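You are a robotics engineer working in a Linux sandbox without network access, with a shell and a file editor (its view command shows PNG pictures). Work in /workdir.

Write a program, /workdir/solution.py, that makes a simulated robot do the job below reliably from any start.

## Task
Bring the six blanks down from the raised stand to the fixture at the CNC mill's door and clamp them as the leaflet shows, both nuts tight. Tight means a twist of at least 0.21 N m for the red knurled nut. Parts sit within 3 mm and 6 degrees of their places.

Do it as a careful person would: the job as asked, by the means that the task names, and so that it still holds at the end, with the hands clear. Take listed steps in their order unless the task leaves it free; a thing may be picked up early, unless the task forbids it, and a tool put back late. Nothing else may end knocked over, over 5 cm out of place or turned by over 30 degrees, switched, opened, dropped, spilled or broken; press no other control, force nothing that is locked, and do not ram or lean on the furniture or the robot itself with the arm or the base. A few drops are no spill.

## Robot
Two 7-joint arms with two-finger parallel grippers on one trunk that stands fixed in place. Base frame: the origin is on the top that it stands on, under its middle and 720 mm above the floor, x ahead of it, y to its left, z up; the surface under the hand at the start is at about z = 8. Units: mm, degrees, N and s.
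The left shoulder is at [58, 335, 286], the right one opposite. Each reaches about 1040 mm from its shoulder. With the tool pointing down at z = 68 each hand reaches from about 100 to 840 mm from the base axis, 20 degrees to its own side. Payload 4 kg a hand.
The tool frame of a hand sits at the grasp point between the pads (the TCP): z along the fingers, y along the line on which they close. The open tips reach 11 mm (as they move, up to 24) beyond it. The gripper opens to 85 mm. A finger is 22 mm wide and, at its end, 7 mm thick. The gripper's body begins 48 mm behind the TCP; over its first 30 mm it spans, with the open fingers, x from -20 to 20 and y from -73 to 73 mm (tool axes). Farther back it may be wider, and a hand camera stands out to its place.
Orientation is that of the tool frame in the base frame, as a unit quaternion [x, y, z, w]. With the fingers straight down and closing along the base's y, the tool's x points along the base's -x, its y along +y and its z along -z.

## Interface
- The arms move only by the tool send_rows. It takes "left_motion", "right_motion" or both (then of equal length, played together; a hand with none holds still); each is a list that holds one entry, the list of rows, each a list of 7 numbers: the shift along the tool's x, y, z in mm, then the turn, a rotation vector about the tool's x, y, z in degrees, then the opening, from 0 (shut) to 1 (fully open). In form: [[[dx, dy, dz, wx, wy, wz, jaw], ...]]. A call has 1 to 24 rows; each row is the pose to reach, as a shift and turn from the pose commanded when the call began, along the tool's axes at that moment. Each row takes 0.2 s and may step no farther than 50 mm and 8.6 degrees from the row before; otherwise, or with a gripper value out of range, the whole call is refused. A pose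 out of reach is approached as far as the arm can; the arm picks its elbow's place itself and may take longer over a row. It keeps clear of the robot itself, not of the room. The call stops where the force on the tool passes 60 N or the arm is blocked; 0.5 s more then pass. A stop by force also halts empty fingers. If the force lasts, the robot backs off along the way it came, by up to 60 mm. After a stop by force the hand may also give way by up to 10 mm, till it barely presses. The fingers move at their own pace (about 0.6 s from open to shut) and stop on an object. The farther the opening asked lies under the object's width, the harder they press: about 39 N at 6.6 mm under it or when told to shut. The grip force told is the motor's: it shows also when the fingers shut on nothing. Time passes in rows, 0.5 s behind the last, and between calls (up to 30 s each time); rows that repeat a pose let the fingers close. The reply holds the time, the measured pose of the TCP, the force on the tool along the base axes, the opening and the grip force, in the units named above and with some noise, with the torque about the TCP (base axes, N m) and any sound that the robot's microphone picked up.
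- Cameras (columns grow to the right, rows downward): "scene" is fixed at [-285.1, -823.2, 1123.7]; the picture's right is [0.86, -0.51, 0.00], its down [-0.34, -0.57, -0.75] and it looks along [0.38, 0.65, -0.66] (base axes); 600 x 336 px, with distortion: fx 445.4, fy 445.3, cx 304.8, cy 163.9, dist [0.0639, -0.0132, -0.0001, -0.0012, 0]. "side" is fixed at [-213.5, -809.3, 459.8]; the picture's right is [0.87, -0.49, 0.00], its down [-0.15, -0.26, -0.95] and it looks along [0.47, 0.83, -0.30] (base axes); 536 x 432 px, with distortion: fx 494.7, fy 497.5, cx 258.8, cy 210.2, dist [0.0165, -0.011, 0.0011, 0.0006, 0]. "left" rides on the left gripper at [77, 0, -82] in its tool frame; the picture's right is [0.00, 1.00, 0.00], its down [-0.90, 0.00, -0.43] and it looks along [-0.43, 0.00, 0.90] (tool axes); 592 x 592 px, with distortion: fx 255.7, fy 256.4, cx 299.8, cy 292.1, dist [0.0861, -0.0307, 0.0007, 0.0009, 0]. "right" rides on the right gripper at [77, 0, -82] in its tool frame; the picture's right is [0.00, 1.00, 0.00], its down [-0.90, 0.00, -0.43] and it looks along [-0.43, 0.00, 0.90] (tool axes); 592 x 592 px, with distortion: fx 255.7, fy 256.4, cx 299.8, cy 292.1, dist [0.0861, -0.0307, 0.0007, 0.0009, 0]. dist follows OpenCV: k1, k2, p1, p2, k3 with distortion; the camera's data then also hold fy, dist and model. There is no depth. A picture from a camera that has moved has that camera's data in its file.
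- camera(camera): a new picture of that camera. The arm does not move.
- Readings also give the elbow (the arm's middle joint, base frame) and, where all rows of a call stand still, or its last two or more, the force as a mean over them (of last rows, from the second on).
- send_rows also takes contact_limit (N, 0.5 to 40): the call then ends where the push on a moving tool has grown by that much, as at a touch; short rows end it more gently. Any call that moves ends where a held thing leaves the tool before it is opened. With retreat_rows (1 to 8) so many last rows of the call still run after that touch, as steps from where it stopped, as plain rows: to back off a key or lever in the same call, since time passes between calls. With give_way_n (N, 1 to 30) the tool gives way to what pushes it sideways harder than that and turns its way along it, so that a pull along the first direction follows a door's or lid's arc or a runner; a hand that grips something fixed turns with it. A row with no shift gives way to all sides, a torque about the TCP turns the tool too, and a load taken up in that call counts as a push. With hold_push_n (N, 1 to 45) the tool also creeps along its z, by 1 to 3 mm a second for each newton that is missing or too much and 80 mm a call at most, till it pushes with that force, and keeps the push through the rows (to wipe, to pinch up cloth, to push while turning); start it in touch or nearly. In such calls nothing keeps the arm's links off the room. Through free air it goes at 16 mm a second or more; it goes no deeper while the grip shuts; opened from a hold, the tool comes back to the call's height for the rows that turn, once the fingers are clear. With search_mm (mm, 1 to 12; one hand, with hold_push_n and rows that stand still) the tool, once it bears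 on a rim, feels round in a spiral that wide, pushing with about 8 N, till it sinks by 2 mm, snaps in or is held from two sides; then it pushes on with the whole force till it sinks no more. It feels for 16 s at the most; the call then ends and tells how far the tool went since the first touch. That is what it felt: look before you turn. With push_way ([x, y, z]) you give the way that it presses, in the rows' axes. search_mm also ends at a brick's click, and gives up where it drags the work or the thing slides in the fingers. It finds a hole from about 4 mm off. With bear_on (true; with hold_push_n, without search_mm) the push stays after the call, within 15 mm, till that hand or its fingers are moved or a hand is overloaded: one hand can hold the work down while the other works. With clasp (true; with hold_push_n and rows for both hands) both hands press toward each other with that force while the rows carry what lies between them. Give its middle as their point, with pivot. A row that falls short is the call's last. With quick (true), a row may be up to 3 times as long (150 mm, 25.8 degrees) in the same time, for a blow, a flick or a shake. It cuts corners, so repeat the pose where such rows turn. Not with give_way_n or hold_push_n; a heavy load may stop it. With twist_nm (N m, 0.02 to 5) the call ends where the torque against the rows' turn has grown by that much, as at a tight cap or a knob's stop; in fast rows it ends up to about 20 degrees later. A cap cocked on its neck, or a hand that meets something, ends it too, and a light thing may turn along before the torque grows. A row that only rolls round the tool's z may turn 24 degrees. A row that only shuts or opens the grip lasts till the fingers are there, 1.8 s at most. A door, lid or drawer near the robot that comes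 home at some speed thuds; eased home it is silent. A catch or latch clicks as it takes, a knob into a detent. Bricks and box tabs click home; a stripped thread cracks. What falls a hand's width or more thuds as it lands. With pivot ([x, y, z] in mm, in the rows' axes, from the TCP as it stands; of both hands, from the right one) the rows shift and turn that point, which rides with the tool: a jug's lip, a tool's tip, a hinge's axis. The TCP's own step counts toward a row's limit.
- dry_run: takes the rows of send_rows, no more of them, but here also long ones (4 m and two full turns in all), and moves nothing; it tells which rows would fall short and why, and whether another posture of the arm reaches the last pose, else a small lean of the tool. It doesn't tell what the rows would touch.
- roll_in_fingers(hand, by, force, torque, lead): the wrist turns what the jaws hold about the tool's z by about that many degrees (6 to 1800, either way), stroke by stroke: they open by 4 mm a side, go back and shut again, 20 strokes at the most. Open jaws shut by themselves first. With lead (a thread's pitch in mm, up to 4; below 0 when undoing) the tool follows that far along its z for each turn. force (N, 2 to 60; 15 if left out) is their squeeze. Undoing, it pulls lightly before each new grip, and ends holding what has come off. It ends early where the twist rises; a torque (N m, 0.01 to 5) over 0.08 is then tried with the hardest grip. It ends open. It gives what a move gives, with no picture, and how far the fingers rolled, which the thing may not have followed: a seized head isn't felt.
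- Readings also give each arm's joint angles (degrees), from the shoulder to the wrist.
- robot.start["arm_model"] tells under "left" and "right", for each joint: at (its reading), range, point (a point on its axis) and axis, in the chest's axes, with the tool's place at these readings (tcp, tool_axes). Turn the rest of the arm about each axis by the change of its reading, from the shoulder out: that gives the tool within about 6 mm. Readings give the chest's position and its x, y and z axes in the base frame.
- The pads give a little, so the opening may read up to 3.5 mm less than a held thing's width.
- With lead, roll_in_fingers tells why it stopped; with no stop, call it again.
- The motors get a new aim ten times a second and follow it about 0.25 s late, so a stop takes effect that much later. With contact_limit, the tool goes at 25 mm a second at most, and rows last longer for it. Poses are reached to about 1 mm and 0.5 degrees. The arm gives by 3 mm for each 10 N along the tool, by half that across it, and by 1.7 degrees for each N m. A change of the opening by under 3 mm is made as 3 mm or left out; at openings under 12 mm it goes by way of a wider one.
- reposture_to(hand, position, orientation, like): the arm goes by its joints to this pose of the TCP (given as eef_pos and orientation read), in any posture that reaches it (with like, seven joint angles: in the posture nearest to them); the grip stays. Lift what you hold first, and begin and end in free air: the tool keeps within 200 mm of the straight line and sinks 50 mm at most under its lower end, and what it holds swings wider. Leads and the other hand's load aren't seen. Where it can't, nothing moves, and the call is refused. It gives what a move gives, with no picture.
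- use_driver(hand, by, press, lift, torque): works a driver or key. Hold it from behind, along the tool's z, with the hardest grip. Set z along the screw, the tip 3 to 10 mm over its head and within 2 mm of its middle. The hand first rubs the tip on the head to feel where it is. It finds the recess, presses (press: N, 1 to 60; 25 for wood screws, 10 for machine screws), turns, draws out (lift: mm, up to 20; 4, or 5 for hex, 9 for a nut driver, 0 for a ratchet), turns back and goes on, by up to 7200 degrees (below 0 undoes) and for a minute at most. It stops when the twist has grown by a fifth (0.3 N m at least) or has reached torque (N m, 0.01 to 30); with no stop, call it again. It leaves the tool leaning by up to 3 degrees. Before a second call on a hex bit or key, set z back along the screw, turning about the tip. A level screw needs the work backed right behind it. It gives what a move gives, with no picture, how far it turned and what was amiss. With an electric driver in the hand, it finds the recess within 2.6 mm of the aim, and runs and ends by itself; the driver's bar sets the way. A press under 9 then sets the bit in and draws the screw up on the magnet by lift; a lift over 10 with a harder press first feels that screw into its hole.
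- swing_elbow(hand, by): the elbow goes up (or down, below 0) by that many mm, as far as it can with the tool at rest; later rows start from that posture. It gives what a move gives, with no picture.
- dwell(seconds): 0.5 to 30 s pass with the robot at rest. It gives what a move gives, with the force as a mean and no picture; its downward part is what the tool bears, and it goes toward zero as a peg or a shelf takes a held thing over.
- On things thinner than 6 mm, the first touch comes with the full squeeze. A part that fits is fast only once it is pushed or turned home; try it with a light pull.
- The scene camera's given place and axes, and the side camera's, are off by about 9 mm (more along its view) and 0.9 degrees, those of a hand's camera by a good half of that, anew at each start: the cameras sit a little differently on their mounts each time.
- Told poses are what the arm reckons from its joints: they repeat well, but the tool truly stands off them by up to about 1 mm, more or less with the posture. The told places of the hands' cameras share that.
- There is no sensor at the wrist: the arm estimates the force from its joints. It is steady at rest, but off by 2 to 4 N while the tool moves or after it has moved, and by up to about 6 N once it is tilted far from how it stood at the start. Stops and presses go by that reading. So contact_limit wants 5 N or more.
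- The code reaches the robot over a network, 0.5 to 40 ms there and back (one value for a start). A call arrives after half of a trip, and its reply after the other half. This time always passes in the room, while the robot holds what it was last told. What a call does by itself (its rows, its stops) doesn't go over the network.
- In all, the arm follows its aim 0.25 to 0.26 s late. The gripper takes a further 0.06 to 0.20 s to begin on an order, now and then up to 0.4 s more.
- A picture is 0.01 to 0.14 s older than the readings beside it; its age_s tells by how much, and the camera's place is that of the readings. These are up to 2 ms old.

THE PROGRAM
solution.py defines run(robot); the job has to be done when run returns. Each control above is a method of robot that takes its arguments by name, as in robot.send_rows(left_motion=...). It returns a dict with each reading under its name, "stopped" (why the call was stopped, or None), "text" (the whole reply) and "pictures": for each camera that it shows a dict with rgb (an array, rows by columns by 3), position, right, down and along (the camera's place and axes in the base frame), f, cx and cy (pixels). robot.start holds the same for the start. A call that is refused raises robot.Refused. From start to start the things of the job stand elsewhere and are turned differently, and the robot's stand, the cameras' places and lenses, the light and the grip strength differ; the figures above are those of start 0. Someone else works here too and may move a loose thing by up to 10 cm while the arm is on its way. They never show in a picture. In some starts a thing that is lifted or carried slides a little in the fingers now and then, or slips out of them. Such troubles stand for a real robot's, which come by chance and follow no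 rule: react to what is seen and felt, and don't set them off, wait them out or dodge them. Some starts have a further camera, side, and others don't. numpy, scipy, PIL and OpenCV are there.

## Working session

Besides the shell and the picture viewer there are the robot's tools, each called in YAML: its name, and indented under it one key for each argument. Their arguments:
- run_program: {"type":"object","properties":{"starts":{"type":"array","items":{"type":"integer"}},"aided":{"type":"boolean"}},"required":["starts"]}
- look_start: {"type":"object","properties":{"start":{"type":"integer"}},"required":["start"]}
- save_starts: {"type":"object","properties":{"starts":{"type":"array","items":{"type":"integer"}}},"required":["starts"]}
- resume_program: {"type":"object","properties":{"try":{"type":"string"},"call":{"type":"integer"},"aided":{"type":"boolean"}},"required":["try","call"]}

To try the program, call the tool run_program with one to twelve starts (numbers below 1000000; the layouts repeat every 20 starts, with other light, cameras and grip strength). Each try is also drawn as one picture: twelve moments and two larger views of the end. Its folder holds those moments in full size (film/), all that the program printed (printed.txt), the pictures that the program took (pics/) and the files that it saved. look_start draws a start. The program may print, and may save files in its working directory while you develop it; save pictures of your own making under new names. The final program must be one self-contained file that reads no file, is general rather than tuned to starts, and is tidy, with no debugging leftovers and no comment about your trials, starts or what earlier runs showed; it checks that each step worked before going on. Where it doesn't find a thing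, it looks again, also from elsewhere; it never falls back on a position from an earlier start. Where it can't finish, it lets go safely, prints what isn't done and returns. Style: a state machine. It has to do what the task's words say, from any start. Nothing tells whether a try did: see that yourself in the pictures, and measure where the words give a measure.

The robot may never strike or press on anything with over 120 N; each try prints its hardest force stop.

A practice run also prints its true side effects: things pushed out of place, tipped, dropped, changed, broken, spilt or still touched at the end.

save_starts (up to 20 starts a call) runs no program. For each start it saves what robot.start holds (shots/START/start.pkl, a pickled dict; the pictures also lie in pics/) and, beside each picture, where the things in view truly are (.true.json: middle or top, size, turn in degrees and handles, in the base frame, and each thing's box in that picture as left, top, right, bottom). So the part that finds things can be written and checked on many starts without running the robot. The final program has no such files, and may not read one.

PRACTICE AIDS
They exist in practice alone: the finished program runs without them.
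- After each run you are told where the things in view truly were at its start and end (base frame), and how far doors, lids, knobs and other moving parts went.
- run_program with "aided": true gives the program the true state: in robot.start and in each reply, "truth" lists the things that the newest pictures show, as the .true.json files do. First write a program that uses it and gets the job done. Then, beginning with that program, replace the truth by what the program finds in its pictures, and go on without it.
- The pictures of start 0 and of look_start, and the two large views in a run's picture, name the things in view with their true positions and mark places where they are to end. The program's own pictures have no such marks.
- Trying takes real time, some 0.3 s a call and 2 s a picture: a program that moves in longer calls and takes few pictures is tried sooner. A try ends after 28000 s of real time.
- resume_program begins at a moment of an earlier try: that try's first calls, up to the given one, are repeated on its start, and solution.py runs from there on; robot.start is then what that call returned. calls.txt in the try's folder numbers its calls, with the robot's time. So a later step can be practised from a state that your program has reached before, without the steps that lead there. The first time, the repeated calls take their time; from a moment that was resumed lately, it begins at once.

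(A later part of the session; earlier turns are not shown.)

```bash
cd /workdir && cat src/a_head.py && cat src/b_vision.py | head -420
```

```text
"""Loads the mill's fixture as its leaflet shows: three steel blanks, three brass blanks, two bell
clamps, two knurled nuts, in that order, and tightens the nuts.

Everything is found with the hand cameras, which are first calibrated on the fixture's pockets.
A hand pose is (x, y, z, yaw, lean): the pinch point between the fingertips, the heading, and how
far the wrist leans toward that heading. The fingers always close along a level line.
Units: mm, degrees, N, N m.
"""
import itertools
from contextlib import suppress
from dataclasses import dataclass
from enum import Enum, auto
from functools import cache, cached_property

import cv2
import numpy as np
from scipy.linalg import block_diag
from scipy.ndimage import gaussian_filter, map_coordinates, maximum_filter, uniform_filter
from scipy.optimize import least_squares
from scipy.sparse.csgraph import dijkstra
from scipy.spatial.distance import cdist
from scipy.spatial.transform import Rotation

# ---------------------------------------------------------------------------------------------
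# Shapes of the parts, the fixture and the robot
# ---------------------------------------------------------------------------------------------


class Setback(Exception):
    """A step did not work out."""


@dataclass(frozen=True)
class Kind:
    """A turned part. Heights run along its axis from its grip station."""
    name: str
    colour: str
    drums: tuple      # (radius, lower height, upper height), from the foot up
    bore: float       # radius of the hole through it
    width: float      # across the grip station
    rests: tuple      # tilts of its axis at which it may lie; flat on its side is the first

    @property
    def lying_tilt(self):
        return self.rests[0]

    @property
    def opening(self):
        return self.width + 18

    @property
    def let_go(self):
        return self.width + 5

    @property
    def foot(self):
        return self.drums[0][1]

    @property
    def head(self):
        return self.drums[-1][2]

    def rest_height(self, tilt):
        """Height of the grip station over a surface that the part touches at this tilt."""
        sin, cos = np.sin(np.radians(tilt)), np.cos(np.radians(tilt))
        return np.max([r * abs(sin) - h * cos for r, *ends in self.drums for h in ends], axis=0)


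SPIGOT = 12.0         # how deep a blank sits in a pocket or in the stand
BLANK_DRUMS = ((12, -34, -22), (20, -22, -16), (13, -16, 12))
STEEL = Kind("steel blank", "metal", BLANK_DRUMS, 0, 26, (104, 90, 53, 125))
BRASS = Kind("brass blank", "metal", BLANK_DRUMS, 0, 26, STEEL.rests)
CLAMP = Kind("bell clamp", "black", ((21.5, -35, -29), (12, -23, 5)), 4.5, 24, (106, 50))
NUT = Kind("knurled nut", "red", ((9.5, -15, -9), (15, -9, 5)), 4.1, 29.5, (90, 47))

# The fixture's frame: origin on the bench under the plate's middle, x toward the mill.
PLATE_TOP = 67.0
STUD_TOP = 123.0
PITCH = 1.25
THREAD_LENGTH = 7.3   # from the thread's start down to the nut's seat
RIM_RADIUS = 13.3
STUDS = {STEEL: np.array([0.0, 66.0]), BRASS: np.array([0.0, -66.0])}
AROUND_STUD = np.array([[-18.0, -31.2], [36.0, 0.0], [-18.0, 31.2]])
POCKETS = np.array([stud + offset for stud in STUDS.values() for offset in AROUND_STUD])

PINCH = 16.0          # the pinch point lies this far beyond the TCP
FULL_OPENING = 85.0
UP = np.array([0.0, 0.0, 1.0])


def unit(v):
    return v / np.maximum(np.linalg.norm(v, axis=-1, keepdims=True), 1e-9)


def wrap(angle):
    return (angle + 180.0) % 360.0 - 180.0


def grid(*ranges):
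    return np.array(list(itertools.product(*ranges)), float)


def direction(heading, tilt):
    """Unit vectors tilted from straight up toward a heading."""
    heading, tilt = np.broadcast_arrays(np.radians(heading), np.radians(tilt))
    return np.stack([np.sin(tilt) * np.cos(heading), np.sin(tilt) * np.sin(heading), np.cos(tilt)], -1)


def heading_of(v):
    return np.degrees(np.arctan2(v[..., 1], v[..., 0]))


def tilt_of(v):
    return np.degrees(np.arccos(np.clip(v[..., 2], -1, 1)))


def slope(v, yaw):
    """How far a direction tilts from straight up toward a yaw."""
    return np.degrees(np.arctan2(direction(yaw, 90.0) @ v, v[2]))


def attitude(yaw, lean):
    """Tool axes (as columns) for a yaw and a lean. The camera is on the side away from the yaw."""
    yaw, lean = np.broadcast_arrays(yaw, lean)
    y, z = direction(yaw + 90.0, 90.0), -direction(yaw, lean)
    return np.stack([np.cross(y, z), y, z], -1)


@dataclass
class Frame:
    origin: np.ndarray
    axes: np.ndarray

    @staticmethod
    def level(x, y, z, yaw):
        return Frame(np.array([x, y, z], float), Rotation.from_euler("z", yaw, degrees=True).as_matrix())

    @staticmethod
    def of_tool(pose):
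        axes = attitude(*pose[3:])
        return Frame(pose[:3] - PINCH * axes[:, 2], axes)

    def out(self, points):
        return np.asarray(points) @ self.axes.T + self.origin

    def into(self, points):
        return (np.asarray(points) - self.origin) @ self.axes


@dataclass(eq=False)
class Part:
    kind: Kind
    centre: np.ndarray    # its grip station
    axis: np.ndarray
    match: float = 0.0    # the share of its outline along which the pictures show an edge

    def station(self, height):
        return self.centre + np.multiply.outer(height, self.axis)

    @property
    def middle(self):
        return self.station((self.kind.foot + self.kind.head) / 2)

    @property
    def is_upright(self):
        return tilt_of(self.axis) < 7

    @property
    def grip_angle(self):
        """For a part given in the tool frame: the lean of the hand at which it stands upright."""
        return np.degrees(np.arctan2(self.axis[0], -self.axis[2]))

    def distance(self, point):
        return np.linalg.norm(self.centre - point)

    def is_apart(self, other):
        return np.linalg.norm(self.middle - other.middle) > 22

    def seen_from(self, frame):
        return Part(self.kind, frame.into(self.centre), self.axis @ frame.axes, self.match)


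def finger_joints(opening):
    """(y, z) in the tool frame of one finger's tip, its two knuckles and its crank's end."""
    y = opening / 2 + 7.8
    swing = np.arcsin((y - 12.7) / 57.15)
    z = -77 + 57.15 * np.cos(swing)
    crank = (30.6 + 31.8 * np.sin(swing + 0.97), -83.4 + 31.8 * np.cos(swing + 0.97))
    return np.array([(opening / 2, z + 45), (y, z), (y + 17.9, z - 6.5), crank])




# ---------------------------------------------------------------------------------------------
# Vision
# ---------------------------------------------------------------------------------------------

SIDEWAYS = (5, 5, 0.1, 0.05)    # a spread for `fit` that leaves height and tilt as they are


def yellowness(rgb):
    return (rgb[..., :2].min(-1) - rgb[..., 2]) / (rgb.max(-1) + 4)


class View:
    """One hand-camera picture. `mount` is that camera's error on its mount (shift, turn)."""

    def __init__(self, picture, tool, opening, mount):
        self.rgb = np.asarray(picture["rgb"], np.float32)
        axes = np.column_stack([picture["right"], picture["down"], picture["along"]])
        self.told = Frame(np.array(picture["position"], float), Rotation.from_matrix(axes).as_matrix())
        self.focal = np.array([picture["f"], picture.get("fy", picture["f"])])
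        self.centre = np.array([picture["cx"], picture["cy"]])
        self.dist = np.array(picture.get("dist", np.zeros(5)), float)
        self.size = np.array(self.rgb.shape[1::-1])
        self.tool, self.opening = tool, opening
        self.tone = cv2.GaussianBlur(16 * np.sqrt(self.rgb + 8), (0, 0), 0.7)
        self.remount(mount)

    def remount(self, mount):
        turn = Rotation.from_rotvec(mount[3:], degrees=True).as_matrix()
        self.eye = Frame(self.told.out(mount[:3]), self.told.axes @ turn)

    def project(self, points):
        local = self.eye.into(points)
        x, y = np.moveaxis(local[..., :2] / np.maximum(local[..., 2:], 1.0), -1, 0)
        k1, k2, p1, p2, k3 = self.dist
        x, y = np.clip(x, -3, 3), np.clip(y, -3, 3)
        r2 = np.minimum(x * x + y * y, 3.0)
        gain = 1 + r2 * (k1 + r2 * (k2 + r2 * k3))
        bent = np.stack([x * gain + 2 * p1 * x * y + p2 * (r2 + 2 * x * x),
                         y * gain + p1 * (r2 + 2 * y * y) + 2 * p2 * x * y], -1)
        return bent * self.focal + self.centre

    def at(self, image, pixels):
        """Nearest-pixel values; the picture's border stands for all that lies outside it."""
        column, row = np.moveaxis(np.clip(np.rint(pixels), 0, self.size - 1).astype(int), -1, 0)
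        return image[row, column]

    @cached_property
    def open_area(self):
        """True where the picture shows the room and not the hand's own gripper."""
        area = np.zeros(self.rgb.shape[:2], np.uint8)
        area[3:-3, 3:-3] = 1
        tip, inner, outer, crank = finger_joints(self.opening)
        links = [(12, [tip + (-1, 1), tip + (9, 1), inner + (14, 8), inner + (-9, 0)]),
                 (20, [inner + (-6, 6), inner + (8, 6), (22, -77), (5, -77)]),
                 (14, [inner + (0, 12), outer + (8, 6), crank + (9, 0), (25, -77)]),
                 (22, [(0, -47), (20, -47), (40, -77), (0, -77)])]
        for side, (half, outline) in itertools.product((-1, 1), links):
            corners = [(x, side * y, z) for x in (-half, half) for y, z in outline]
            hull = cv2.convexHull(np.rint(self.project(self.tool.out(corners))).astype(np.int32))
            cv2.fillConvexPoly(area, hull, 0)
        return area.astype(bool)

    @cached_property
    def grain(self):
        """Each pixel's edge direction as a doubled angle (complex), near 1 long on a clear edge."""
        rise = (cv2.Sobel(self.tone, cv2.CV_32F, 1, 0) + 1j * cv2.Sobel(self.tone, cv2.CV_32F, 0, 1)) / 8
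        power = (np.abs(rise) ** 2).mean(-1)
        floor = 1.0 + 4 * np.median(power)
        return gaussian_filter((rise ** 2).mean(-1) / (power + floor), 0.8).astype(np.complex64)

    def agreement(self, pixels, normals):
        """Near 1 where a clear edge runs across the normal, near -1 where it runs along it."""
        return (self.at(self.grain, pixels) * (normals @ (1, -1j)) ** 2).real

    @cached_property
    def busy(self):
        """True where edges of several directions lie near, as they do on every part."""
        return uniform_filter(np.abs(self.grain), 41) - np.abs(uniform_filter(self.grain, 41)) > 0.02

    @cached_property
    def colours(self):
        """How far each pixel has each named colour, from 0 to 1."""
        smooth = cv2.GaussianBlur(self.rgb, (0, 0), 0.8)
        r, g, b = np.moveaxis(smooth + 4, -1, 0)
        top = np.maximum(np.maximum(r, g), b)
        lightness = g / np.median(g[self.open_area])
        red = np.clip(((r - g) / top - 1.5 * np.abs(g - b) / top - 0.08) * 8, 0, 1)
        blue = np.clip(((b - g) / top - 0.12) * 12, 0, 1)
        yellow = np.clip((yellowness(smooth) - 0.14) * 10, 0, 1)
        return {"red": red, "blue": blue,
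                "black": np.clip((0.8 - lightness) * 5, 0, 1) * np.maximum(1 - red - blue - yellow, 0),
                "metal": np.clip((lightness - 0.35) * 6, 0, 1) * np.maximum(1 - red - blue, 0)}

    def from_above(self, image, corner, size, height):
        """The image as a 1 mm map of a level plane: rows along y, columns along x."""
        y, x = np.mgrid[:size[1], :size[0]]
        pixels = self.project(np.stack([x + corner[0], y + corner[1], np.full(x.shape, height)], -1))
        flat = cv2.remap(image, pixels.astype(np.float32), None, cv2.INTER_LINEAR,
                         borderMode=cv2.BORDER_REPLICATE)
        return flat, self.at(self.open_area, pixels)

    def nearest_edges(self, pixels, normals, reach, rising=False):
        """Offset along each normal to the best edge within reach, and that edge's weight."""
        steps = np.arange(-reach - 1.0, reach + 1.01, 0.5)
        spots = pixels[:, None] + steps[:, None] * normals[:, None]
        profile = np.stack([map_coordinates(self.tone[..., c], [spots[..., 1], spots[..., 0]],
                                            order=1, mode="nearest") for c in range(3)], -1)
        slope = profile[:, 2:] - profile[:, :-2]
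        strength = slope.mean(-1) if rising else np.sqrt((slope ** 2).mean(-1))
        before, here, after = strength[:, :-2], strength[:, 1:-1], strength[:, 2:]
        steps = steps[2:-2]
        merit = np.where((here >= before) & (here > after), here, 0) * np.exp(-(steps / reach) ** 2)
        best = np.arange(len(pixels)), merit.argmax(1)
        bend = np.minimum(before[best] - 2 * here[best] + after[best], -1e-6)
        offset = steps[best[1]] + np.clip(0.25 * (before[best] - after[best]) / bend, -0.3, 0.3)
        found = np.maximum(merit[best], 0)
        return offset, found ** 2 / (found ** 2 + 9)


def pocket_centres(fixture):
    return fixture.out(np.column_stack([POCKETS, np.full(len(POCKETS), PLATE_TOP)]))


def spot_fixture(view):
    """Rough (x, y, z, yaw) of the fixture from the pattern of its pockets, or None."""
    corner = view.eye.origin[:2] - 550
    flat, seen = view.from_above(view.tone.mean(-1), corner, (1100, 1100), PLATE_TOP)
    flat = cv2.GaussianBlur(flat, (0, 0), 1.0)
    slopes = [cv2.Sobel(flat, cv2.CV_32F, 1, 0) / 8, cv2.Sobel(flat, cv2.CV_32F, 0, 1) / 8]
    scale = seen / (np.hypot(*slopes) + 1.5)
    y, x = np.mgrid[-18:19, -18:19]
    radius = np.maximum(np.hypot(x, y), 1)
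    ring = np.exp(-0.5 * ((radius - RIM_RADIUS) / 0.9) ** 2)
    roundness = sum(cv2.filter2D(slope * scale, -1, ring * outward / radius / ring.sum())
                    for slope, outward in zip(slopes, (x, y)))
    rows, columns = np.nonzero((roundness == maximum_filter(roundness, 21)) & (roundness > 0.25))
    strongest = np.argsort(-roundness[rows, columns])[:16]
    peaks = (columns + corner[0] + 1j * (rows + corner[1]))[strongest]
    pattern = POCKETS @ (1, 1j)
    best, most = None, 4.0
    for a, b in itertools.permutations(peaks, 2):
        for i, j in itertools.combinations(pattern, 2):
            factor = (b - a) / (j - i)
            if 0.85 < abs(factor) < 1.18:
                misses = np.abs((a + factor * (pattern - i))[:, None] - peaks).min(1)
                matched = np.maximum(1 - (misses / 7) ** 2, 0).sum()
                if matched > most:
                    best, most = (a - factor * i, factor), matched
    if best is None:
        return None
    middle, factor = best
    top = view.eye.origin + (np.array([middle.real, middle.imag, PLATE_TOP]) - view.eye.origin) / abs(factor)
    return np.array([*(top - PLATE_TOP * UP), np.degrees(np.angle(factor))])


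def measure_rim(view, centre):
    """The pixel at which the middle of the pocket near `centre` shows, or None."""
    outward = direction(np.arange(0, 360, 7.5), 90.0)
    centre, radius = centre.copy(), RIM_RADIUS
    for reach in (4, 3, 2, 2):
        rim = centre + radius * outward
        pixels = view.project(rim)
        normals = unit(view.project(rim + 0.1 * np.cross(outward, UP)) - pixels) @ [[0, -1], [1, 0]]
        offset, weight = view.nearest_edges(pixels, normals, reach, rising=True)
        weight *= view.at(view.open_area, pixels)
        effect = np.column_stack([((view.project(rim + step) - pixels) * normals).sum(1)
                                  for step in ((1, 0, 0), (0, 1, 0), outward)])
        change, miss = robust_solve(effect, offset, weight, np.zeros(3), np.array([5, 5, 0.5]))
        centre[:2] += change[:2]
        radius += change[2]
    if np.mean((weight > 0.3) & (np.abs(miss) < 0.7)) < 0.65 or abs(radius - RIM_RADIUS) > 1.2:
        return None
    return view.project(centre)


def robust_solve(effect, offset, weight, drift, spread):
    """The step that explains the edge offsets, heeding outliers little. `drift` is how far the
    unknowns already are from their prior, and `spread` how far they may be."""
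    trust = weight
    for tolerance in (2.0, 1.0, 0.7, 0.7, 0.7):
        normal = effect.T @ (effect * trust[:, None]) + np.diag(spread ** -2.0)
        change = np.linalg.solve(normal, effect.T @ (trust * offset) - drift / spread ** 2)
        miss = offset - effect @ change
        trust = weight / (1 + (miss / tolerance) ** 2)
    return change, miss


def calibrate_camera(views):
    """Solves for a camera's mount error and the fixture's frame together, and remounts the views."""
    def misses(unknown):
        centres = pocket_centres(Frame.level(*unknown[6:]))
        for view in views:
            view.remount(unknown[:6])
        rows = [view.project(centres[number]) - pixel for view, number, pixel in sightings]
        return np.concatenate(rows + [unknown[:6] / (8, 8, 20, 0.8, 0.8, 0.8), unknown[8:9] / 0.5])

    guesses = [spot_fixture(view) for view in views]
    for _ in range(2):
        sightings = [(view, number, measure_rim(view, centre))
                     for view, guess in zip(views, guesses) if guess is not None
                     for number, centre in enumerate(pocket_centres(Frame.level(*guess)))]
        sightings = [sighting for sighting in sightings if sighting[2] is not None]
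        if len(sightings) < 6:
            raise Setback("too few of the fixture's pockets show")
        guess = guesses[views.index(sightings[-1][0])]
        solution = least_squares(misses, np.concatenate([np.zeros(6), guess]), loss="soft_l1").x
        miss = np.abs(misses(solution)[:-7]).mean()
        guesses = [solution[6:]] * len(views)
    if miss > 0.6 or len({view for view, *_ in sightings}) < 3:
        raise Setback("the pictures of the fixture do not agree")
    return solution[:6], Frame.level(*solution[6:])


def spot_stand(views, fixture):
    """The box, in the fixture's frame, that the blue stand fills."""
    corner = fixture.origin[:2] - 600
    maps = [view.from_above(view.colours["blue"], corner, (1200, 1200), STAND_TOP) for view in views]
    blue = sum(flat * seen for flat, seen in maps) / (sum(seen * 1.0 for _, seen in maps) + 0.5)
    count, labels = cv2.connectedComponents((blue > 0.65).astype(np.uint8))
    areas = np.bincount(labels.ravel())[1:]
    if count < 2 or areas.max() < 4000:
        raise Setback("the stand is not in sight")
    rows, columns = np.nonzero(labels == 1 + areas.argmax())
    top = fixture.into(np.column_stack([columns + corner[0], rows + corner[1], 0 * rows]))
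    return (*top.min(0)[:2], 0), (*top.max(0)[:2], STAND_TOP)


def outline(kind, centres, axes, eye, count):
    """Points and tangents along the edges of parts at the given poses, and which of them the part
    itself leaves in sight of the eye. Arrays are (poses, points, ...)."""
    centres, axes = centres[:, None], axes[:, None]
    eye_height = ((eye - centres) * axes).sum(-1)
    aside = eye - centres - eye_height[..., None] * axes
    eye_range = np.maximum(np.linalg.norm(aside, axis=-1), 1e-6)
    basis = np.concatenate([unit(aside), np.cross(axes, unit(aside)), axes], 1)

    circles = [(r, h) for r, *ends in kind.drums for h in ends]
    circles += [(kind.bore, h) for h in (kind.foot, kind.head) if kind.bore]
    radii, heights, angles, straight = [], [], [], []
    for r, h in circles:
        if not any(wider > r > kind.bore and h in ends for wider, *ends in kind.drums):
            for angle in np.linspace(0, 2 * np.pi, max(8, int(count * r / 15)), endpoint=False):
                radii.append(r), heights.append(h), straight.append(False)
                angles.append(np.full_like(eye_range, angle))
    for (r, low, high), side in itertools.product(kind.drums, (-1, 1)):
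        for h in np.linspace(low, high, int((high - low) * count / 120) + 2)[1:-1]:
            radii.append(r), heights.append(h), straight.append(True)
            angles.append(side * np.arccos(np.minimum(r / eye_range, 1)))
    radii, straight, angles = np.array(radii), np.array(straight), np.concatenate(angles, 1)
    x, y, z = radii * np.cos(angles), radii * np.sin(angles), np.broadcast_to(heights, angles.shape)

    visible = ~straight | (eye_range > radii + 0.2 * np.abs(eye_height))
    dx, dy, dz = eye_range - x, -y, eye_height - z + 1e-6
    closest = -(x * dx + y * dy) / (dx * dx + dy * dy + 1e-9)
    for r, low, high in kind.drums:
        first, last = np.sort([(low + 0.05 - z) / dz, (high - 0.05 - z) / dz], axis=0)
        along = np.clip(closest, np.maximum(first, 0), last)
        visible &= (last <= 0) | (np.hypot(x + along * dx, y + along * dy) > r - 0.05)
    tangents = np.where(straight[:, None], UP, np.stack([-np.sin(angles), np.cos(angles), 0 * x], -1))
    return centres + np.stack([x, y, z], -1) @ basis, tangents @ basis, visible


def traced(view, kind, centres, axes, count):
    """The outline in the picture: points, pixels, pixel normals, visibility."""
    points, tangents, visible = outline(kind, centres, axes, view.eye.origin, count)
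    pixels = view.project(points)
    normals = unit(view.project(points + 0.1 * tangents) - pixels) @ [[0, -1], [1, 0]]
    return points, pixels, normals, visible


def misfit(view, part, hinges, reach):
    """For each point of a part's outline that a picture shows: its normal, how the part's shifts,
    turns and swelling move it along that, and the offset, weight and agreement of the edge there."""
    *trace, visible = traced(view, part.kind, part.centre[None], part.axis[None], 48)
    seen = visible & view.at(view.open_area, trace[1])
    points, pixels, normals = (values[seen & (seen.sum() > 0.3 * visible.sum())] for values in trace)
    levers = points - part.centre
    steps = [*np.eye(3), *np.cross(np.radians(hinges)[:, None], levers),
             unit(levers - np.outer(levers @ part.axis, part.axis))]
    effect = np.column_stack([((view.project(points + step) - pixels) * normals).sum(1) for step in steps])
    return normals, effect, *view.nearest_edges(pixels, normals, reach), view.agreement(pixels, normals)


def fit(views, guess, spread):
    """Moves a part's outline onto the pictures' edges. `spread` is how far off the guess may be:
    along x, y and z, and in tilt. The outline may also swell a little, as chamfers blur it, and
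    each further picture may be shifted a little against the first."""
    part = Part(guess.kind, guess.centre, guess.axis)
    hinge = direction(heading_of(part.axis) + 90.0, 90.0)
    hinges = np.array([hinge, np.cross(part.axis, hinge)])
    spread = np.array([*spread, spread[-1], 0.4] + [1, 1] * (len(views) - 1))
    drift = np.zeros(len(spread))
    for reach in (5, 3, 2, 2):
        normals, *rest = zip(*(misfit(view, part, hinges, reach) for view in views))
        effect, offset, weight, agreement = map(np.concatenate, rest)
        if not all(map(len, normals)):
            return Part(guess.kind, guess.centre, guess.axis)
        effect = np.hstack([effect, block_diag(*normals)[:, 2:]])
        change, miss = robust_solve(effect, offset, weight, drift, spread)
        change[5] = 0
        drift += change
        part.centre = guess.centre + drift[:3]
        part.axis = Rotation.from_rotvec(change[3:5] @ hinges, degrees=True).apply(part.axis)
        part.match = np.mean((weight > 0.15) & (np.abs(miss) < 1) & (agreement > 0.1))
    part.match *= np.exp(-np.sum((drift[6:] / 7) ** 2))
    return part


def silhouette(view, part, margin=-1.5):
    """True at the pixels that a part covers."""
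    mask = np.zeros(view.rgb.shape[:2], np.uint8)
    turn = Rotation.align_vectors(part.axis, UP)[0]
    ring = turn.apply(direction(np.arange(0, 360, 20), 90.0))
    for r, *ends in part.kind.drums:
        pixels = view.project(part.station(np.array(ends))[:, None] + (r + margin) * ring)
        cv2.fillConvexPoly(mask, cv2.convexHull(np.rint(pixels).reshape(-1, 2).astype(np.int32)), 1)
    return (mask > 0) & view.open_area


def leave_out(view, parts):
    """Strikes known parts from a picture, so that their edges are not taken for another's."""
    for part in parts:
        view.open_area &= ~silhouette(view, part, 1.5)


def true_kind(views, part):
    """Tells steel from brass, by the pixels that glare has not washed out."""
    if part.kind.colour != "metal":
        return part.kind
    pixels = np.concatenate([view.rgb[silhouette(view, part)] for view in views])
    shaded = pixels[:, 2] <= max(166, np.percentile(pixels[:, 2], 10))
    return BRASS if np.median(yellowness(pixels[shaded])) > 0.2 else STEEL


def edge_scores(view, pixels, normals, visible):
    """How well each outline runs along the picture's edges, up to 1."""
    seen = visible & view.at(view.open_area, pixels)
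    return (view.agreement(pixels, normals) * seen).sum(-1) / np.maximum(seen.sum(-1), 0.7 * visible.sum(-1))


def propose(view, kind, spots, axes):
    """Guesses at such parts, given the spots they may rest on and their possible axes: for each
    likely place a few rival poses."""
    middle = (kind.foot + kind.head) / 2
    offsets = np.outer(kind.rest_height(tilt_of(axes)), UP) - middle * axes * (1, 1, 0)
    pixels = view.project(spots + (offsets + middle * axes).mean(0))
    tinted = uniform_filter(view.colours[kind.colour], 9) > 0.25
    likely = view.at(view.open_area & view.busy & tinted, pixels)
    spots, pixels = spots[likely], pixels[likely]
    tiles = np.unique(spots // 24, axis=0, return_inverse=True)[1].ravel()
    least, most = (0.35, 10) if len(axes) == 1 else (0.28, 25)
    guesses = {}
    for tile in set(tiles):
        places, shifts = spots[tiles == tile], pixels[tiles == tile, None, None]
        _, drawn, normals, visible = traced(view, kind, places.mean(0) + offsets, axes, 20)
        scores = edge_scores(view, drawn + (shifts - shifts.mean(0)), normals, visible).T
        if scores.max() > least:
            rivals = [Part(kind, places[scores[i].argmax()] + offsets[i], axes[i], scores[i].max())
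                      for i in np.argsort(-scores.max(1))[:6]]
            guesses[rivals[0]] = rivals
    return [guesses[best] for best in distinct(guesses, view)[:most]]


def distinct(parts, view):
    """The best matched of the parts that claim the same room or the same piece of the picture."""
    def sight(part):
        return unit(part.middle - view.eye.origin)

    kept = []
    for part in sorted(parts, key=lambda part: -part.match):
        if all(part.is_apart(other) and np.linalg.norm(sight(part) - sight(other))
               * part.distance(view.eye.origin) > 16 for other in kept):
            kept.append(part)
    return kept


def hunt(view, kind, spots, axes, doubt=0.0):
    """The proposed parts that stand a closer fit. Less likely kinds of pose are given some doubt."""
    found = []
    for rivals in propose(view, kind, spots, axes):
        spread = SIDEWAYS if len(axes) == 1 else (5, 5, 3, 8)
        part = max((fit([view], guess, spread) for guess in rivals), key=lambda part: part.match)
        part.match -= doubt
        inside = silhouette(view, part)
        if part.match > 0.52 and inside.any() and view.colours[kind.colour][inside].mean() > 0.6:
            part.kind = true_kind([view], part)
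            found.append(part)
    return found


def find_parts(view, spots, seats, dropped=None):
    """The parts that stand on the spots or seats. One of the dropped kind may also lie there."""
    holes, upright = spots[spots[:, 2] >= PLATE_TOP] - SPIGOT * UP, UP[None]
    found = hunt(view, STEEL, holes, upright) + hunt(view, STEEL, spots, upright, 0.05)
    for kind, places in itertools.product((CLAMP, NUT), (seats, spots)):
        found += hunt(view, kind, places, upright)
    if dropped:
        found += hunt(view, dropped, spots, -upright, 0.03)
        leave_out(view, [part for part in distinct(found, view) if part.match > 0.72])
        found += hunt(view, dropped, spots, direction(*grid(range(0, 360, 15), dropped.rests).T), 0.06)
    return distinct(found, view)


def evidence(view, kind, pixels, normals, visible):
    """Edges along an outline speak for it, bare or wrongly coloured stretches against it. Metal
    may mirror the blue stand."""
    colour = view.colours[kind.colour] + view.colours["blue"] * (kind.colour == "metal")
    tinted = np.maximum(*(view.at(colour, pixels + step * normals) for step in (-2, 2)))
    return ((view.agreement(pixels, normals) + tinted - 1.2) * (visible & view.at(view.open_area, pixels))).sum(-1)


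def find_pose(views, kind, near, others):
    """How such a part lies near a point among others, judged from several sides, or None."""
    def support(part):
        return np.mean([evidence(view, kind, *traced(view, kind, part.centre[None], part.axis[None], 48)[1:])
                        for view in views])

    axes = np.concatenate([direction(np.arange(0, 360, 14 / max(np.sin(np.radians(tilt)), 0.01)), tilt)
```

```bash
cd /workdir && sed -n 420,470p src/b_vision.py && cat src/c_space.py src/d_arm.py
```

```text
    axes = np.concatenate([direction(np.arange(0, 360, 14 / max(np.sin(np.radians(tilt)), 0.01)), tilt)
                           for tilt in range(0, 181, 15)])
    centres = near - (kind.foot + kind.head) / 2 * axes
    shifts = grid(*[range(-24, 25, 2)] * 3)
    scores = np.zeros((len(axes), len(shifts)))
    for view in views:
        leave_out(view, others)
        moves = 2 * np.rint((view.project(near + shifts) - view.project(near)) / 2)
        moves, which = np.unique(moves, axis=0, return_inverse=True)
        for row, pixels, *rest in zip(scores, *traced(view, kind, centres, axes, 20)[1:]):
            row += evidence(view, kind, pixels + moves[:, None], *rest)[which.ravel()]
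    best = max((fit(views, Part(kind, centres[i] + shifts[scores[i].argmax()], axes[i]), (3, 3, 3, 8))
                for i in np.argsort(-scores.max(1))[:20]), key=support)
    if support(best) < 24:
        return None
    if abs(best.axis[2]) > np.cos(np.radians(6)):
        best = fit(views, Part(kind, best.centre, np.sign(best.axis[2]) * UP), (3, 3, 3, 0.05))
    best.kind = true_kind(views, best)
    return best


def find_held(view, load):
    """Where the part sits in the fingers now, in the tool frame. It may have slid or swung."""
    shifts = np.arange(-12, 12.1, 1.5)
    changes = grid(shifts, [0], shifts, np.arange(-32, 33, 8))
    centres = view.tool.out(load.centre + changes[:, :3])
    axes = Rotation.from_euler("y", changes[:, 3:], degrees=True).apply(load.axis) @ view.tool.axes.T
    scores = edge_scores(view, *traced(view, load.kind, centres, axes, 30)[1:])
    oddness = np.linalg.norm(changes / (1, 1, 1, 2), axis=1)
    kept, moved = (fit([view], Part(load.kind, centres[i], axes[i]), (1.5, 1.5, 1.5, 0.4)).seen_from(view.tool)
                   for i in (oddness.argmin(), (scores - oddness / 150).argmax()))
    best = moved if moved.match > kept.match + 0.08 else kept
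    return best if best.match > 0.4 and best.distance(load.centre) > 2.2 else load


def is_there(views, expected):
    """Whether pictures from at least two sides show the part where it is expected."""
    views = [view for view in views if fit([view], expected, (3, 3, 1, 1)).match > 0.45]
    sights = [unit(expected.centre - view.eye.origin) for view in views]
    if len(views) < 2 or cdist(sights, sights).max() < 0.22:
        return False
    off = fit(views, expected, (3, 3, 3, 1)).centre - expected.centre
    return np.hypot(*off[:2]) < 3 and abs(off[2]) < 4.5


# ---------------------------------------------------------------------------------------------
# Room for the arms
# ---------------------------------------------------------------------------------------------

# Boxes (low corner, high corner) in the fixture's frame, which the mill and its slide share.
SURFACES = [((-2000, -2000, -50), (2000, 2000, 0)),           # bench
            ((-93, -138, 0), (182, 138, 8)),                  # base of the slide
            ((-85, -97, 0), (192, -77, 42)),                  # its runners
            ((-85, 77, 0), (192, 97, 42)),
            ((-67, -133.5, 0), (67, 133.5, PLATE_TOP))]       # fixture plate
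MILL = [((199, -302, 0), (700, 515, 505)),                    # housing
        ((187, -195, 0), (250, 515, 32)),                     # door rail
        ((185, 145, 0), (250, 515, 435)),                     # open door
        ((148, 155, 190), (250, 180, 400)),                   # its handle
        ((188, -302, 110), (250, -170, 480)),                 # keypad
        ((164, -268, 154), (250, -204, 218))]                 # emergency stop
MILL_SIDE = -302.0
EASEL_FOOT = 190.0        # the nearest that the leaflet's easel, beside the mill, comes
# Rods (end, end, radius) in the base frame: the robot's camera mast.
MAST = [((0, 0, 0), (0, 0, 52), 48), ((0, 0, 0), (0, 0, 110), 25),
        ((-105, 0, 108), (57, 0, 108), 32), ((-10, 0, 110), (-150, 0, 800), 20)]
STAND_TOP = 100.0
TALLEST_PART = 46.0
UPPER_ARM, FOREARM, HAND = 421.0, 315.0, 309.6
JOINT_RANGES = np.array([(-140, 140), (-60, 110), (22, 143), (-100, 100), (12, 112), (-173, 173)], float)
LEVERS = np.array([5, 6, 7, 4, 5.5, 2])   # about how far a degree of each joint moves the hand
TUCKED = (-20.0, 128.0, 0.0, 72.0)         # the middle joints with the hand hanging near the arm's own axis
ELBOW_STRAY = 30.0        # extra room for an elbow, which wanders while the hand moves straight
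POSE_SCALE = np.array([1, 1, 1, 3, 4])    # makes the degrees of a pose comparable with its millimetres
YAWS = np.arange(0.0, 360.0, 5.0)


class Cell:
    """The things that stand fast round the fixture."""

    def __init__(self, fixture, shoulders):
        self.fixture = fixture
        self.surfaces = list(SURFACES)
        self.rods = MAST + [(*fixture.out([(*stud, 0), (*stud, STUD_TOP)]), 4) for stud in STUDS.values()]
        for x, y, z in shoulders:
            self.rods += [((x, y, 0), (x, y, z), 48), ((x, y, z - 55), (x, y, z + 55), 60)]

    def ground(self, points):
        """Height of the surface under each point."""
        flat = self.fixture.into(points)[..., :2]
        return np.max([high[2] * ((flat > low[:2]) & (flat < high[:2])).all(-1)
                       for low, high in self.surfaces], axis=0)

    def spots(self, eye, middle, reach):
        """A fine grid of the places near `middle` on which a part would be in sight of the eye."""
        x, y = np.mgrid[-reach:reach:2.0, -reach:reach:2.0].reshape(2, -1)
        spots = np.column_stack([x + middle[0], y + middle[1], 0 * x])
        spots = spots[(spots[:, 0] > -60) & (self.fixture.into(spots)[:, 0] < 260)]
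        spots[:, 2] = self.ground(spots)
        for level in (PLATE_TOP, STAND_TOP):
            tops = spots + 20 * UP
            passing = tops + (eye - tops) * ((level - tops[:, 2]) / (eye[2] - tops[:, 2]))[:, None]
            spots = spots[(tops[:, 2] > level) | (self.ground(passing) < level)]
        return spots

    def easel(self, parts):
        """Boxes that hold the sloping leaflet, which can only stand behind the parts on the bench."""
        places = [self.fixture.into(part.middle) for part in parts]
        foot = max([EASEL_FOOT] + [x + 45 for x, y, _ in places if y < MILL_SIDE])
        return [((foot + 0.45 * z - nearer, -900, 0), (600, y, z + 70))
                for z in (0, 70, 140, 210) for y, nearer in ((MILL_SIDE, 0), (-450, 60))]

    def solids(self, parts, rods, cushion=0.0):
        """Everything a hand could meet. A cushion raises the surfaces, for parts not yet seen."""
        surfaces = np.array(self.surfaces, float) + [(0, 0, 0), (0, 0, cushion)]
        drums = [(*part.station(np.array(ends)), r) for part in parts for r, *ends in part.kind.drums]
        return Solids(self.fixture, np.concatenate([surfaces, MILL, self.easel(parts)]), self.rods + drums + rods)


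class Solids:
    def __init__(self, frame, boxes, rods):
        self.frame, self.boxes = frame, boxes
        first, last, self.radii = (np.array(column, float) for column in zip(*rods))
        self.middles, self.axes = (first + last) / 2, unit(last - first)
        self.halves = np.linalg.norm(last - first, axis=1) / 2

    def gap(self, points):
        """Each point's distance from the nearest solid; below zero inside one."""
        flat = points.reshape(-1, 3)
        along = flat @ self.axes.T - (self.middles * self.axes).sum(1)
        across = np.sqrt(np.maximum(cdist(flat, self.middles, "sqeuclidean") - along ** 2, 0))
        gap = self.outside(np.abs(along) - self.halves, across - self.radii).min(1)
        local = self.frame.into(flat)
        for low, high in self.boxes:
            gap = np.minimum(gap, self.outside(*np.maximum(low - local, local - high).T))
        return gap.reshape(points.shape[:-1])

    @staticmethod
    def outside(*excesses):
        return np.sqrt(sum(np.maximum(e, 0) ** 2 for e in excesses)) + np.minimum(np.max(excesses, 0), 0)


def hand_spheres(opening, load=None):
    """Spheres (x, y, z, radius) in the tool frame that wrap the hand and what it carries."""
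    tip, inner, outer, crank = finger_joints(opening)
    quarter = [(x, *(tip + (3.5, -z)), 4.2) for x in (2.5, 7.5) for z in (3.8, 12, 22)]
    quarter += [(4, *(tip + (9, -31)), 9.5), (11, *inner, 11), (6, *outer, 13), (6, *crank, 15)]
    spheres = [(a * x, b * y, z, r) for x, y, z, r in quarter for a in (-1, 1) for b in (-1, 1)]
    spheres += [(0, -16, -72, 26), (0, 16, -72, 26), (-42, 0, -103, 29), (83, 0, -94, 28),
                (55, 0, -120, 24), (62, -30, -152, 25), (62, 30, -152, 25)]
    spheres += [(0, 0, z, 47) for z in (-120, -155, -190, -225)] + [(0, 0, -265, 58), (0, 0, -HAND, 66)]
    if load:
        spheres += [(*load.station(h), r) for r, *ends in load.kind.drums for h in ends if h > load.kind.foot]
    return np.array(spheres, float)


def joints_for(shoulder, poses):
    """The joint angles of an arm that keeps its elbow straight up, so that its third joint rests."""
    axes = attitude(poses[..., 3], poses[..., 4])
    wrist = poses[..., :3] - (PINCH + HAND) * axes[..., 2] - shoulder
    span, swing = np.linalg.norm(wrist, axis=-1), heading_of(wrist)
    bend = np.arccos(np.clip((span ** 2 - UPPER_ARM ** 2 - FOREARM ** 2) / (2 * UPPER_ARM * FOREARM), -1, 1))
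    upper = tilt_of(unit(wrist)) - np.angle(UPPER_ARM + FOREARM * np.exp(1j * bend), deg=True)
    lower = upper + np.degrees(bend)
    forearm = np.stack([direction(swing, lower + 90), direction(swing + 90, 90), direction(swing, lower)], -2)
    hand = forearm @ axes
    twist, pitch, roll = heading_of(hand[..., 2]), tilt_of(hand[..., 2]), -heading_of(hand[..., 2, :])
    return np.stack([swing, upper, lower - upper, twist, pitch, roll], -1)


def skeleton(shoulder, joints):
    """Elbow, wrist and tool axes at these joint angles."""
    swing, upper, bend, twist, pitch, roll = joints.T
    elbow = shoulder + UPPER_ARM * direction(swing, upper)
    forearm = Rotation.from_euler("ZY", np.stack([swing, upper + bend], -1), degrees=True)
    hand = Rotation.from_euler("ZYZ", np.stack([twist, pitch, roll + 180], -1), degrees=True)
    return elbow, elbow + forearm.apply(FOREARM * UP), (forearm * hand).as_matrix()


def arm_rods(shoulder, pose):
    """Rods that wrap a whole arm, for the other one to keep clear of."""
    elbow, wrist, axes = skeleton(shoulder, joints_for(shoulder, pose))
    flange, tips = wrist + np.outer((130, HAND + 25), axes[:, 2])
    return [(shoulder, elbow, 80), (elbow, wrist, 70), (wrist, flange, 70), (flange, tips, 105)]


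def unwound(shoulder, poses):
    """The same poses with yaws counted from the wrist's stop, so that no way between two crosses it."""
    poses = np.array(poses, float)
    stop = joints_for(shoulder, poses)[..., 0]
    poses[..., 3] = stop + (poses[..., 3] - stop) % 360
    return poses


def in_steps(start, goal, shift, turn):
    """The poses after the start, in steps of at most that shift and that turn."""
    count = max(np.linalg.norm((goal - start)[:3]) / shift, np.linalg.norm((goal - start)[3:]) / turn)
    return np.linspace(start, goal, int(count) + 2)[1:]


def raised(poses, by):
    return poses + np.multiply.outer(by, (0, 0, 1, 0, 0))


def turned(pose, clockwise):
    return pose - np.array([0, 0, 0, clockwise, 0])


def ranked(poses, costs):
    return poses[np.argsort(costs)[:np.isfinite(costs).sum()]]


def rings(shoulder, point, leans):
    """Hand poses at one point: for each lean, a ring of them over all YAWS."""
    return unwound(shoulder, [(*point, yaw, lean) for lean in leans for yaw in YAWS])


def turning_room(poses, costs):
    """For rings of poses: how far the hand can turn clockwise from each."""
    yaws, able = poses[:, 3].reshape(-1, len(YAWS)), np.isfinite(costs).reshape(-1, len(YAWS))
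    room, free = np.zeros(yaws.shape), able.copy()
    for step in range(1, len(YAWS)):
        free &= np.roll(able, step, 1) & (np.roll(yaws, step, 1) < yaws)
        room[free] = YAWS[step]
    return room.ravel()


class Reach:
    """What one arm can do among given solids."""

    def __init__(self, shoulder, solids, opening, load=None):
        self.shoulder, self.solids = shoulder, solids
        self.spheres = hand_spheres(opening, load)

    def gaps(self, joints):
        """For each posture, how far each sphere of hand and arm is from the solids."""
        elbow, wrist, axes = skeleton(self.shoulder, joints)
        hand = wrist[:, None] + np.einsum("nij,sj->nsi", axes, self.spheres[:, :3] + HAND * UP)
        links = [(end + share * (elbow - end), 62 + ELBOW_STRAY * share)
                 for end, shares in ((wrist, (0.2, 0.4, 0.6, 0.8, 1)), (self.shoulder, (0.45, 0.65, 0.85)))
                 for share in shares]
        points, radii = zip(*links)
        centres = np.concatenate([hand, np.stack(points, 1)], 1)
        return self.solids.gap(centres) - np.append(self.spheres[:, 3], radii)

    def strain(self, poses, lifts=(0,)):
        """How awkward each pose is, with the straight way up from it: infinite if it won't do."""
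        column = joints_for(self.shoulder, np.stack([raised(poses, lift) for lift in lifts]))
        play = np.minimum(column - JOINT_RANGES[:, 0], (JOINT_RANGES[:, 1] - column) * (1, 1, 2, 1, 1, 1))
        wrist_radius = np.sin(np.radians(column[..., 1:3].cumsum(-1))) @ (UPPER_ARM, FOREARM)
        play = np.minimum(play.min(-1), (wrist_radius - 70) / 3).min(0)
        strain = np.where(play > 0, np.exp(-np.abs(play) / 8), np.inf)
        for level in column:
            able = np.isfinite(strain)
            if able.any():
                gap = self.gaps(level[able]).min(1)
                strain[able] += np.where(gap > 0, np.exp(-np.abs(gap) / 8) * 2 / len(lifts), np.inf)
        return strain

    def stopovers(self, start, goal, dice):
        """Postures that a route may pass: over and beside its ends, with the arm tucked in, and near these."""
        near_ends = [(*end[:2] + aside, max(end[2] + 20, z), *end[3:])
                     for aside in ((70, 0), (-70, 0), (0, 70), (0, -70), (0, 0))
                     for z in (0, 205, 260) for end in (start, goal)]
        near_ends = joints_for(self.shoulder, np.array(near_ends))
        high = np.linspace(*near_ends[-2:], 5)
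        tucked = np.array([(swing, *TUCKED, roll) for swing, *_, roll in high])
        planned = np.unique(np.concatenate([near_ends, high, tucked, (high + tucked) / 2]), axis=0)
        scattered = dice.choice(planned, 24) + dice.normal(0, 35 / LEVERS, (24, 6))
        return np.concatenate([planned, scattered]).clip(*JOINT_RANGES.T)

    def route(self, start, goal, dice):
        """Postures that lead clear from start to goal, or None: a roadmap, checked as it is needed."""
        ends = joints_for(self.shoulder, np.array([start, goal]))
        nodes = np.concatenate([ends, self.stopovers(start, goal, dice)])
        end_gaps = np.minimum(self.gaps(ends) - 2, 4)

        def passable(joints):
            away = cdist(joints * LEVERS, ends * LEVERS)[..., None]
            return (self.gaps(joints) > np.minimum((end_gaps + 0.08 * away).min(1), 18)).all(1)

        @cache
        def blocked(a, b):
            way = np.linspace(nodes[a], nodes[b], int(lengths[a, b] / 10))
            return not (passable(way[2::5]).all() and passable(way).all())

        nodes = nodes[passable(nodes)]
        lengths = cdist(nodes * LEVERS, nodes * LEVERS) + 40
        while True:
            distances, onward = dijkstra(lengths, indices=1, return_predecessors=True)
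            if np.isinf(distances[0]):
                return None
            path = [0]
            while path[-1] != 1:
                path.append(onward[path[-1]])
            cuts = [leg for leg in itertools.pairwise(path) if blocked(*leg)]
            if not cuts:
                return nodes[path]
            for a, b in cuts:
                lengths[a, b] = lengths[b, a] = np.inf


# ---------------------------------------------------------------------------------------------
# An arm
# ---------------------------------------------------------------------------------------------

HOP = np.array([45, 30, 35, 45, 35, 130])    # the most that each joint turns in one call


class Arm:
    def __init__(self, robot, side):
        self.robot, self.side = robot, side
        chest = Frame(np.array(robot.start["chest position"]), np.array(robot.start["chest axes"]).T)
        model = robot.start["arm_model"][side]
        self.shoulder = chest.out([*model["point"][0][:2], model["point"][1][2]])
        sense = np.sign(model["axis"][0][2])    # the two arms are mirror images
        self.senses = np.array([sense, 1, 1, -sense, 1, -sense])
        self.mount = np.zeros(6)
        self.fixture = None    # as this arm's own camera and joints place it
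        self.load = None       # the part in the fingers, in the tool frame
        self.camera = None     # in the tool frame
        self.read(robot.start)
        self.opening = min(self.width, FULL_OPENING)

    def read(self, reply):
        position, orientation, self.width, self.torque = (
            reply[f"{self.side}_{name}"] for name in ("eef_pos", "orientation", "width", "wrist_torque"))
        self.tool = Frame(np.array(position, float), Rotation.from_quat(orientation).as_matrix())

    @property
    def pose(self):
        yaw = heading_of(self.tool.axes[:, 1]) - 90
        return unwound(self.shoulder, [*self.tool.out(PINCH * UP), yaw, slope(-self.tool.axes[:, 2], yaw)])

    def grips(self, kind):
        return -4.5 < self.width - kind.width < 3

    def look(self):
        picture = self.robot.camera(camera=self.side)["pictures"][self.side]
        view = View(picture, self.tool, self.width, self.mount)
        self.camera = Frame(self.tool.into(view.eye.origin), self.tool.axes.T @ view.eye.axes)
        return view

    def check_move(self, reply, aim, may_stop=False):
        self.read(reply)
        if self.load and not self.grips(self.load.kind):
            raise Setback(f"the {self.load.kind.name} slipped")
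        marks = 50 * np.eye(3)
        miss = np.linalg.norm(aim.out(marks) - self.tool.out(marks), axis=1).max()
        if not may_stop and (reply["stopped"] or miss > 8):
            raise Setback(f"the {self.side} hand did not get to its aim")

    def take_posture(self, joints):
        _, wrist, axes = skeleton(self.shoulder, joints)
        aim = Frame(wrist + HAND * axes[:, 2], axes)
        reply = self.robot.reposture_to(hand=self.side, position=aim.origin.tolist(),
                                        orientation=Rotation.from_matrix(axes).as_quat().tolist(),
                                        like=np.insert(joints * self.senses, 2, 0).tolist())
        self.check_move(reply, aim)

    def follow(self, route):
        """Long ways are gone by the joints, because on straight ones the elbow strays."""
        for here, there in itertools.pairwise(route):
            for joints in np.linspace(here, there, int(np.abs((there - here) / HOP).max()) + 2)[1:]:
                self.take_posture(joints)

    def level(self):
        """Brings the line of the fingers level again after a route was broken off."""
        if abs(self.tool.axes[2, 1]) > 0.07:
            self.take_posture(joints_for(self.shoulder, self.pose).clip(*JOINT_RANGES.T))

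    def send(self, rows, **limits):
        return self.robot.send_rows(**{f"{self.side}_motion": [rows]}, **limits)

    def play(self, poses, opening=None, **limits):
        """Runs the poses as rows and returns why they were stopped, if they were."""
        openings = np.broadcast_to(self.opening if opening is None else opening, len(poses))
        for batch in np.array_split(np.arange(len(poses)), -(-len(poses) // 24)):
            axes = attitude(poses[batch, 3], poses[batch, 4])
            shifts = self.tool.into(poses[batch, :3] - PINCH * axes[..., 2])
            turns = Rotation.from_matrix(self.tool.axes.T @ axes).as_rotvec(degrees=True)
            rows = np.column_stack([shifts, turns, openings[batch] / FULL_OPENING])
            reply = self.send(rows.tolist(), **limits)
            self.opening = openings[batch[-1]]
            self.check_move(reply, Frame.of_tool(poses[batch[-1]]), may_stop=bool(limits))
            if reply["stopped"]:
                break
        return reply["stopped"]

    def move(self, pose, shift=15, turn=7, **limits):
        steps = in_steps(self.pose, pose, shift, turn)
        return self.play(np.concatenate([steps, steps[-1:]]), **limits)

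    def creep(self, pose, shift=4):
        """Goes slowly toward a pose till the hand meets something; returns the way left."""
        self.move(pose, shift, contact_limit=12)
        return np.linalg.norm(self.pose[:3] - pose[:3])

    def set_opening(self, opening):
        if abs(opening - self.opening) > 1:
            self.play(np.array([self.pose] * 2), opening)

    def shut_at(self, pose):
        """Goes to a pose and shuts on a fixed thing. That may pull the hand a little aside, but
        the next rows still count from the pose that was asked."""
        poses = np.concatenate([in_steps(self.pose, pose, 10, 8), [pose] * 3])
        self.play(poses, [self.opening] * (len(poses) - 1) + [0])
        self.tool = Frame.of_tool(pose)

    def ease_off(self, opening):
        """Opens the fingers and returns the clockwise twist that they held. The arm stays at rest,
        because only then is its torque estimate steady."""
        held = self.torque[2]
        self.read(self.send([[0, 0, 0, 0, 0, 0, opening / FULL_OPENING]] * 2))
        self.opening = opening
        return held - self.torque[2]

    def feel_for_hole(self):
        down = -UP @ self.tool.axes
        self.play(np.array([self.pose] * 2), hold_push_n=10, search_mm=5, push_way=down.tolist())
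```

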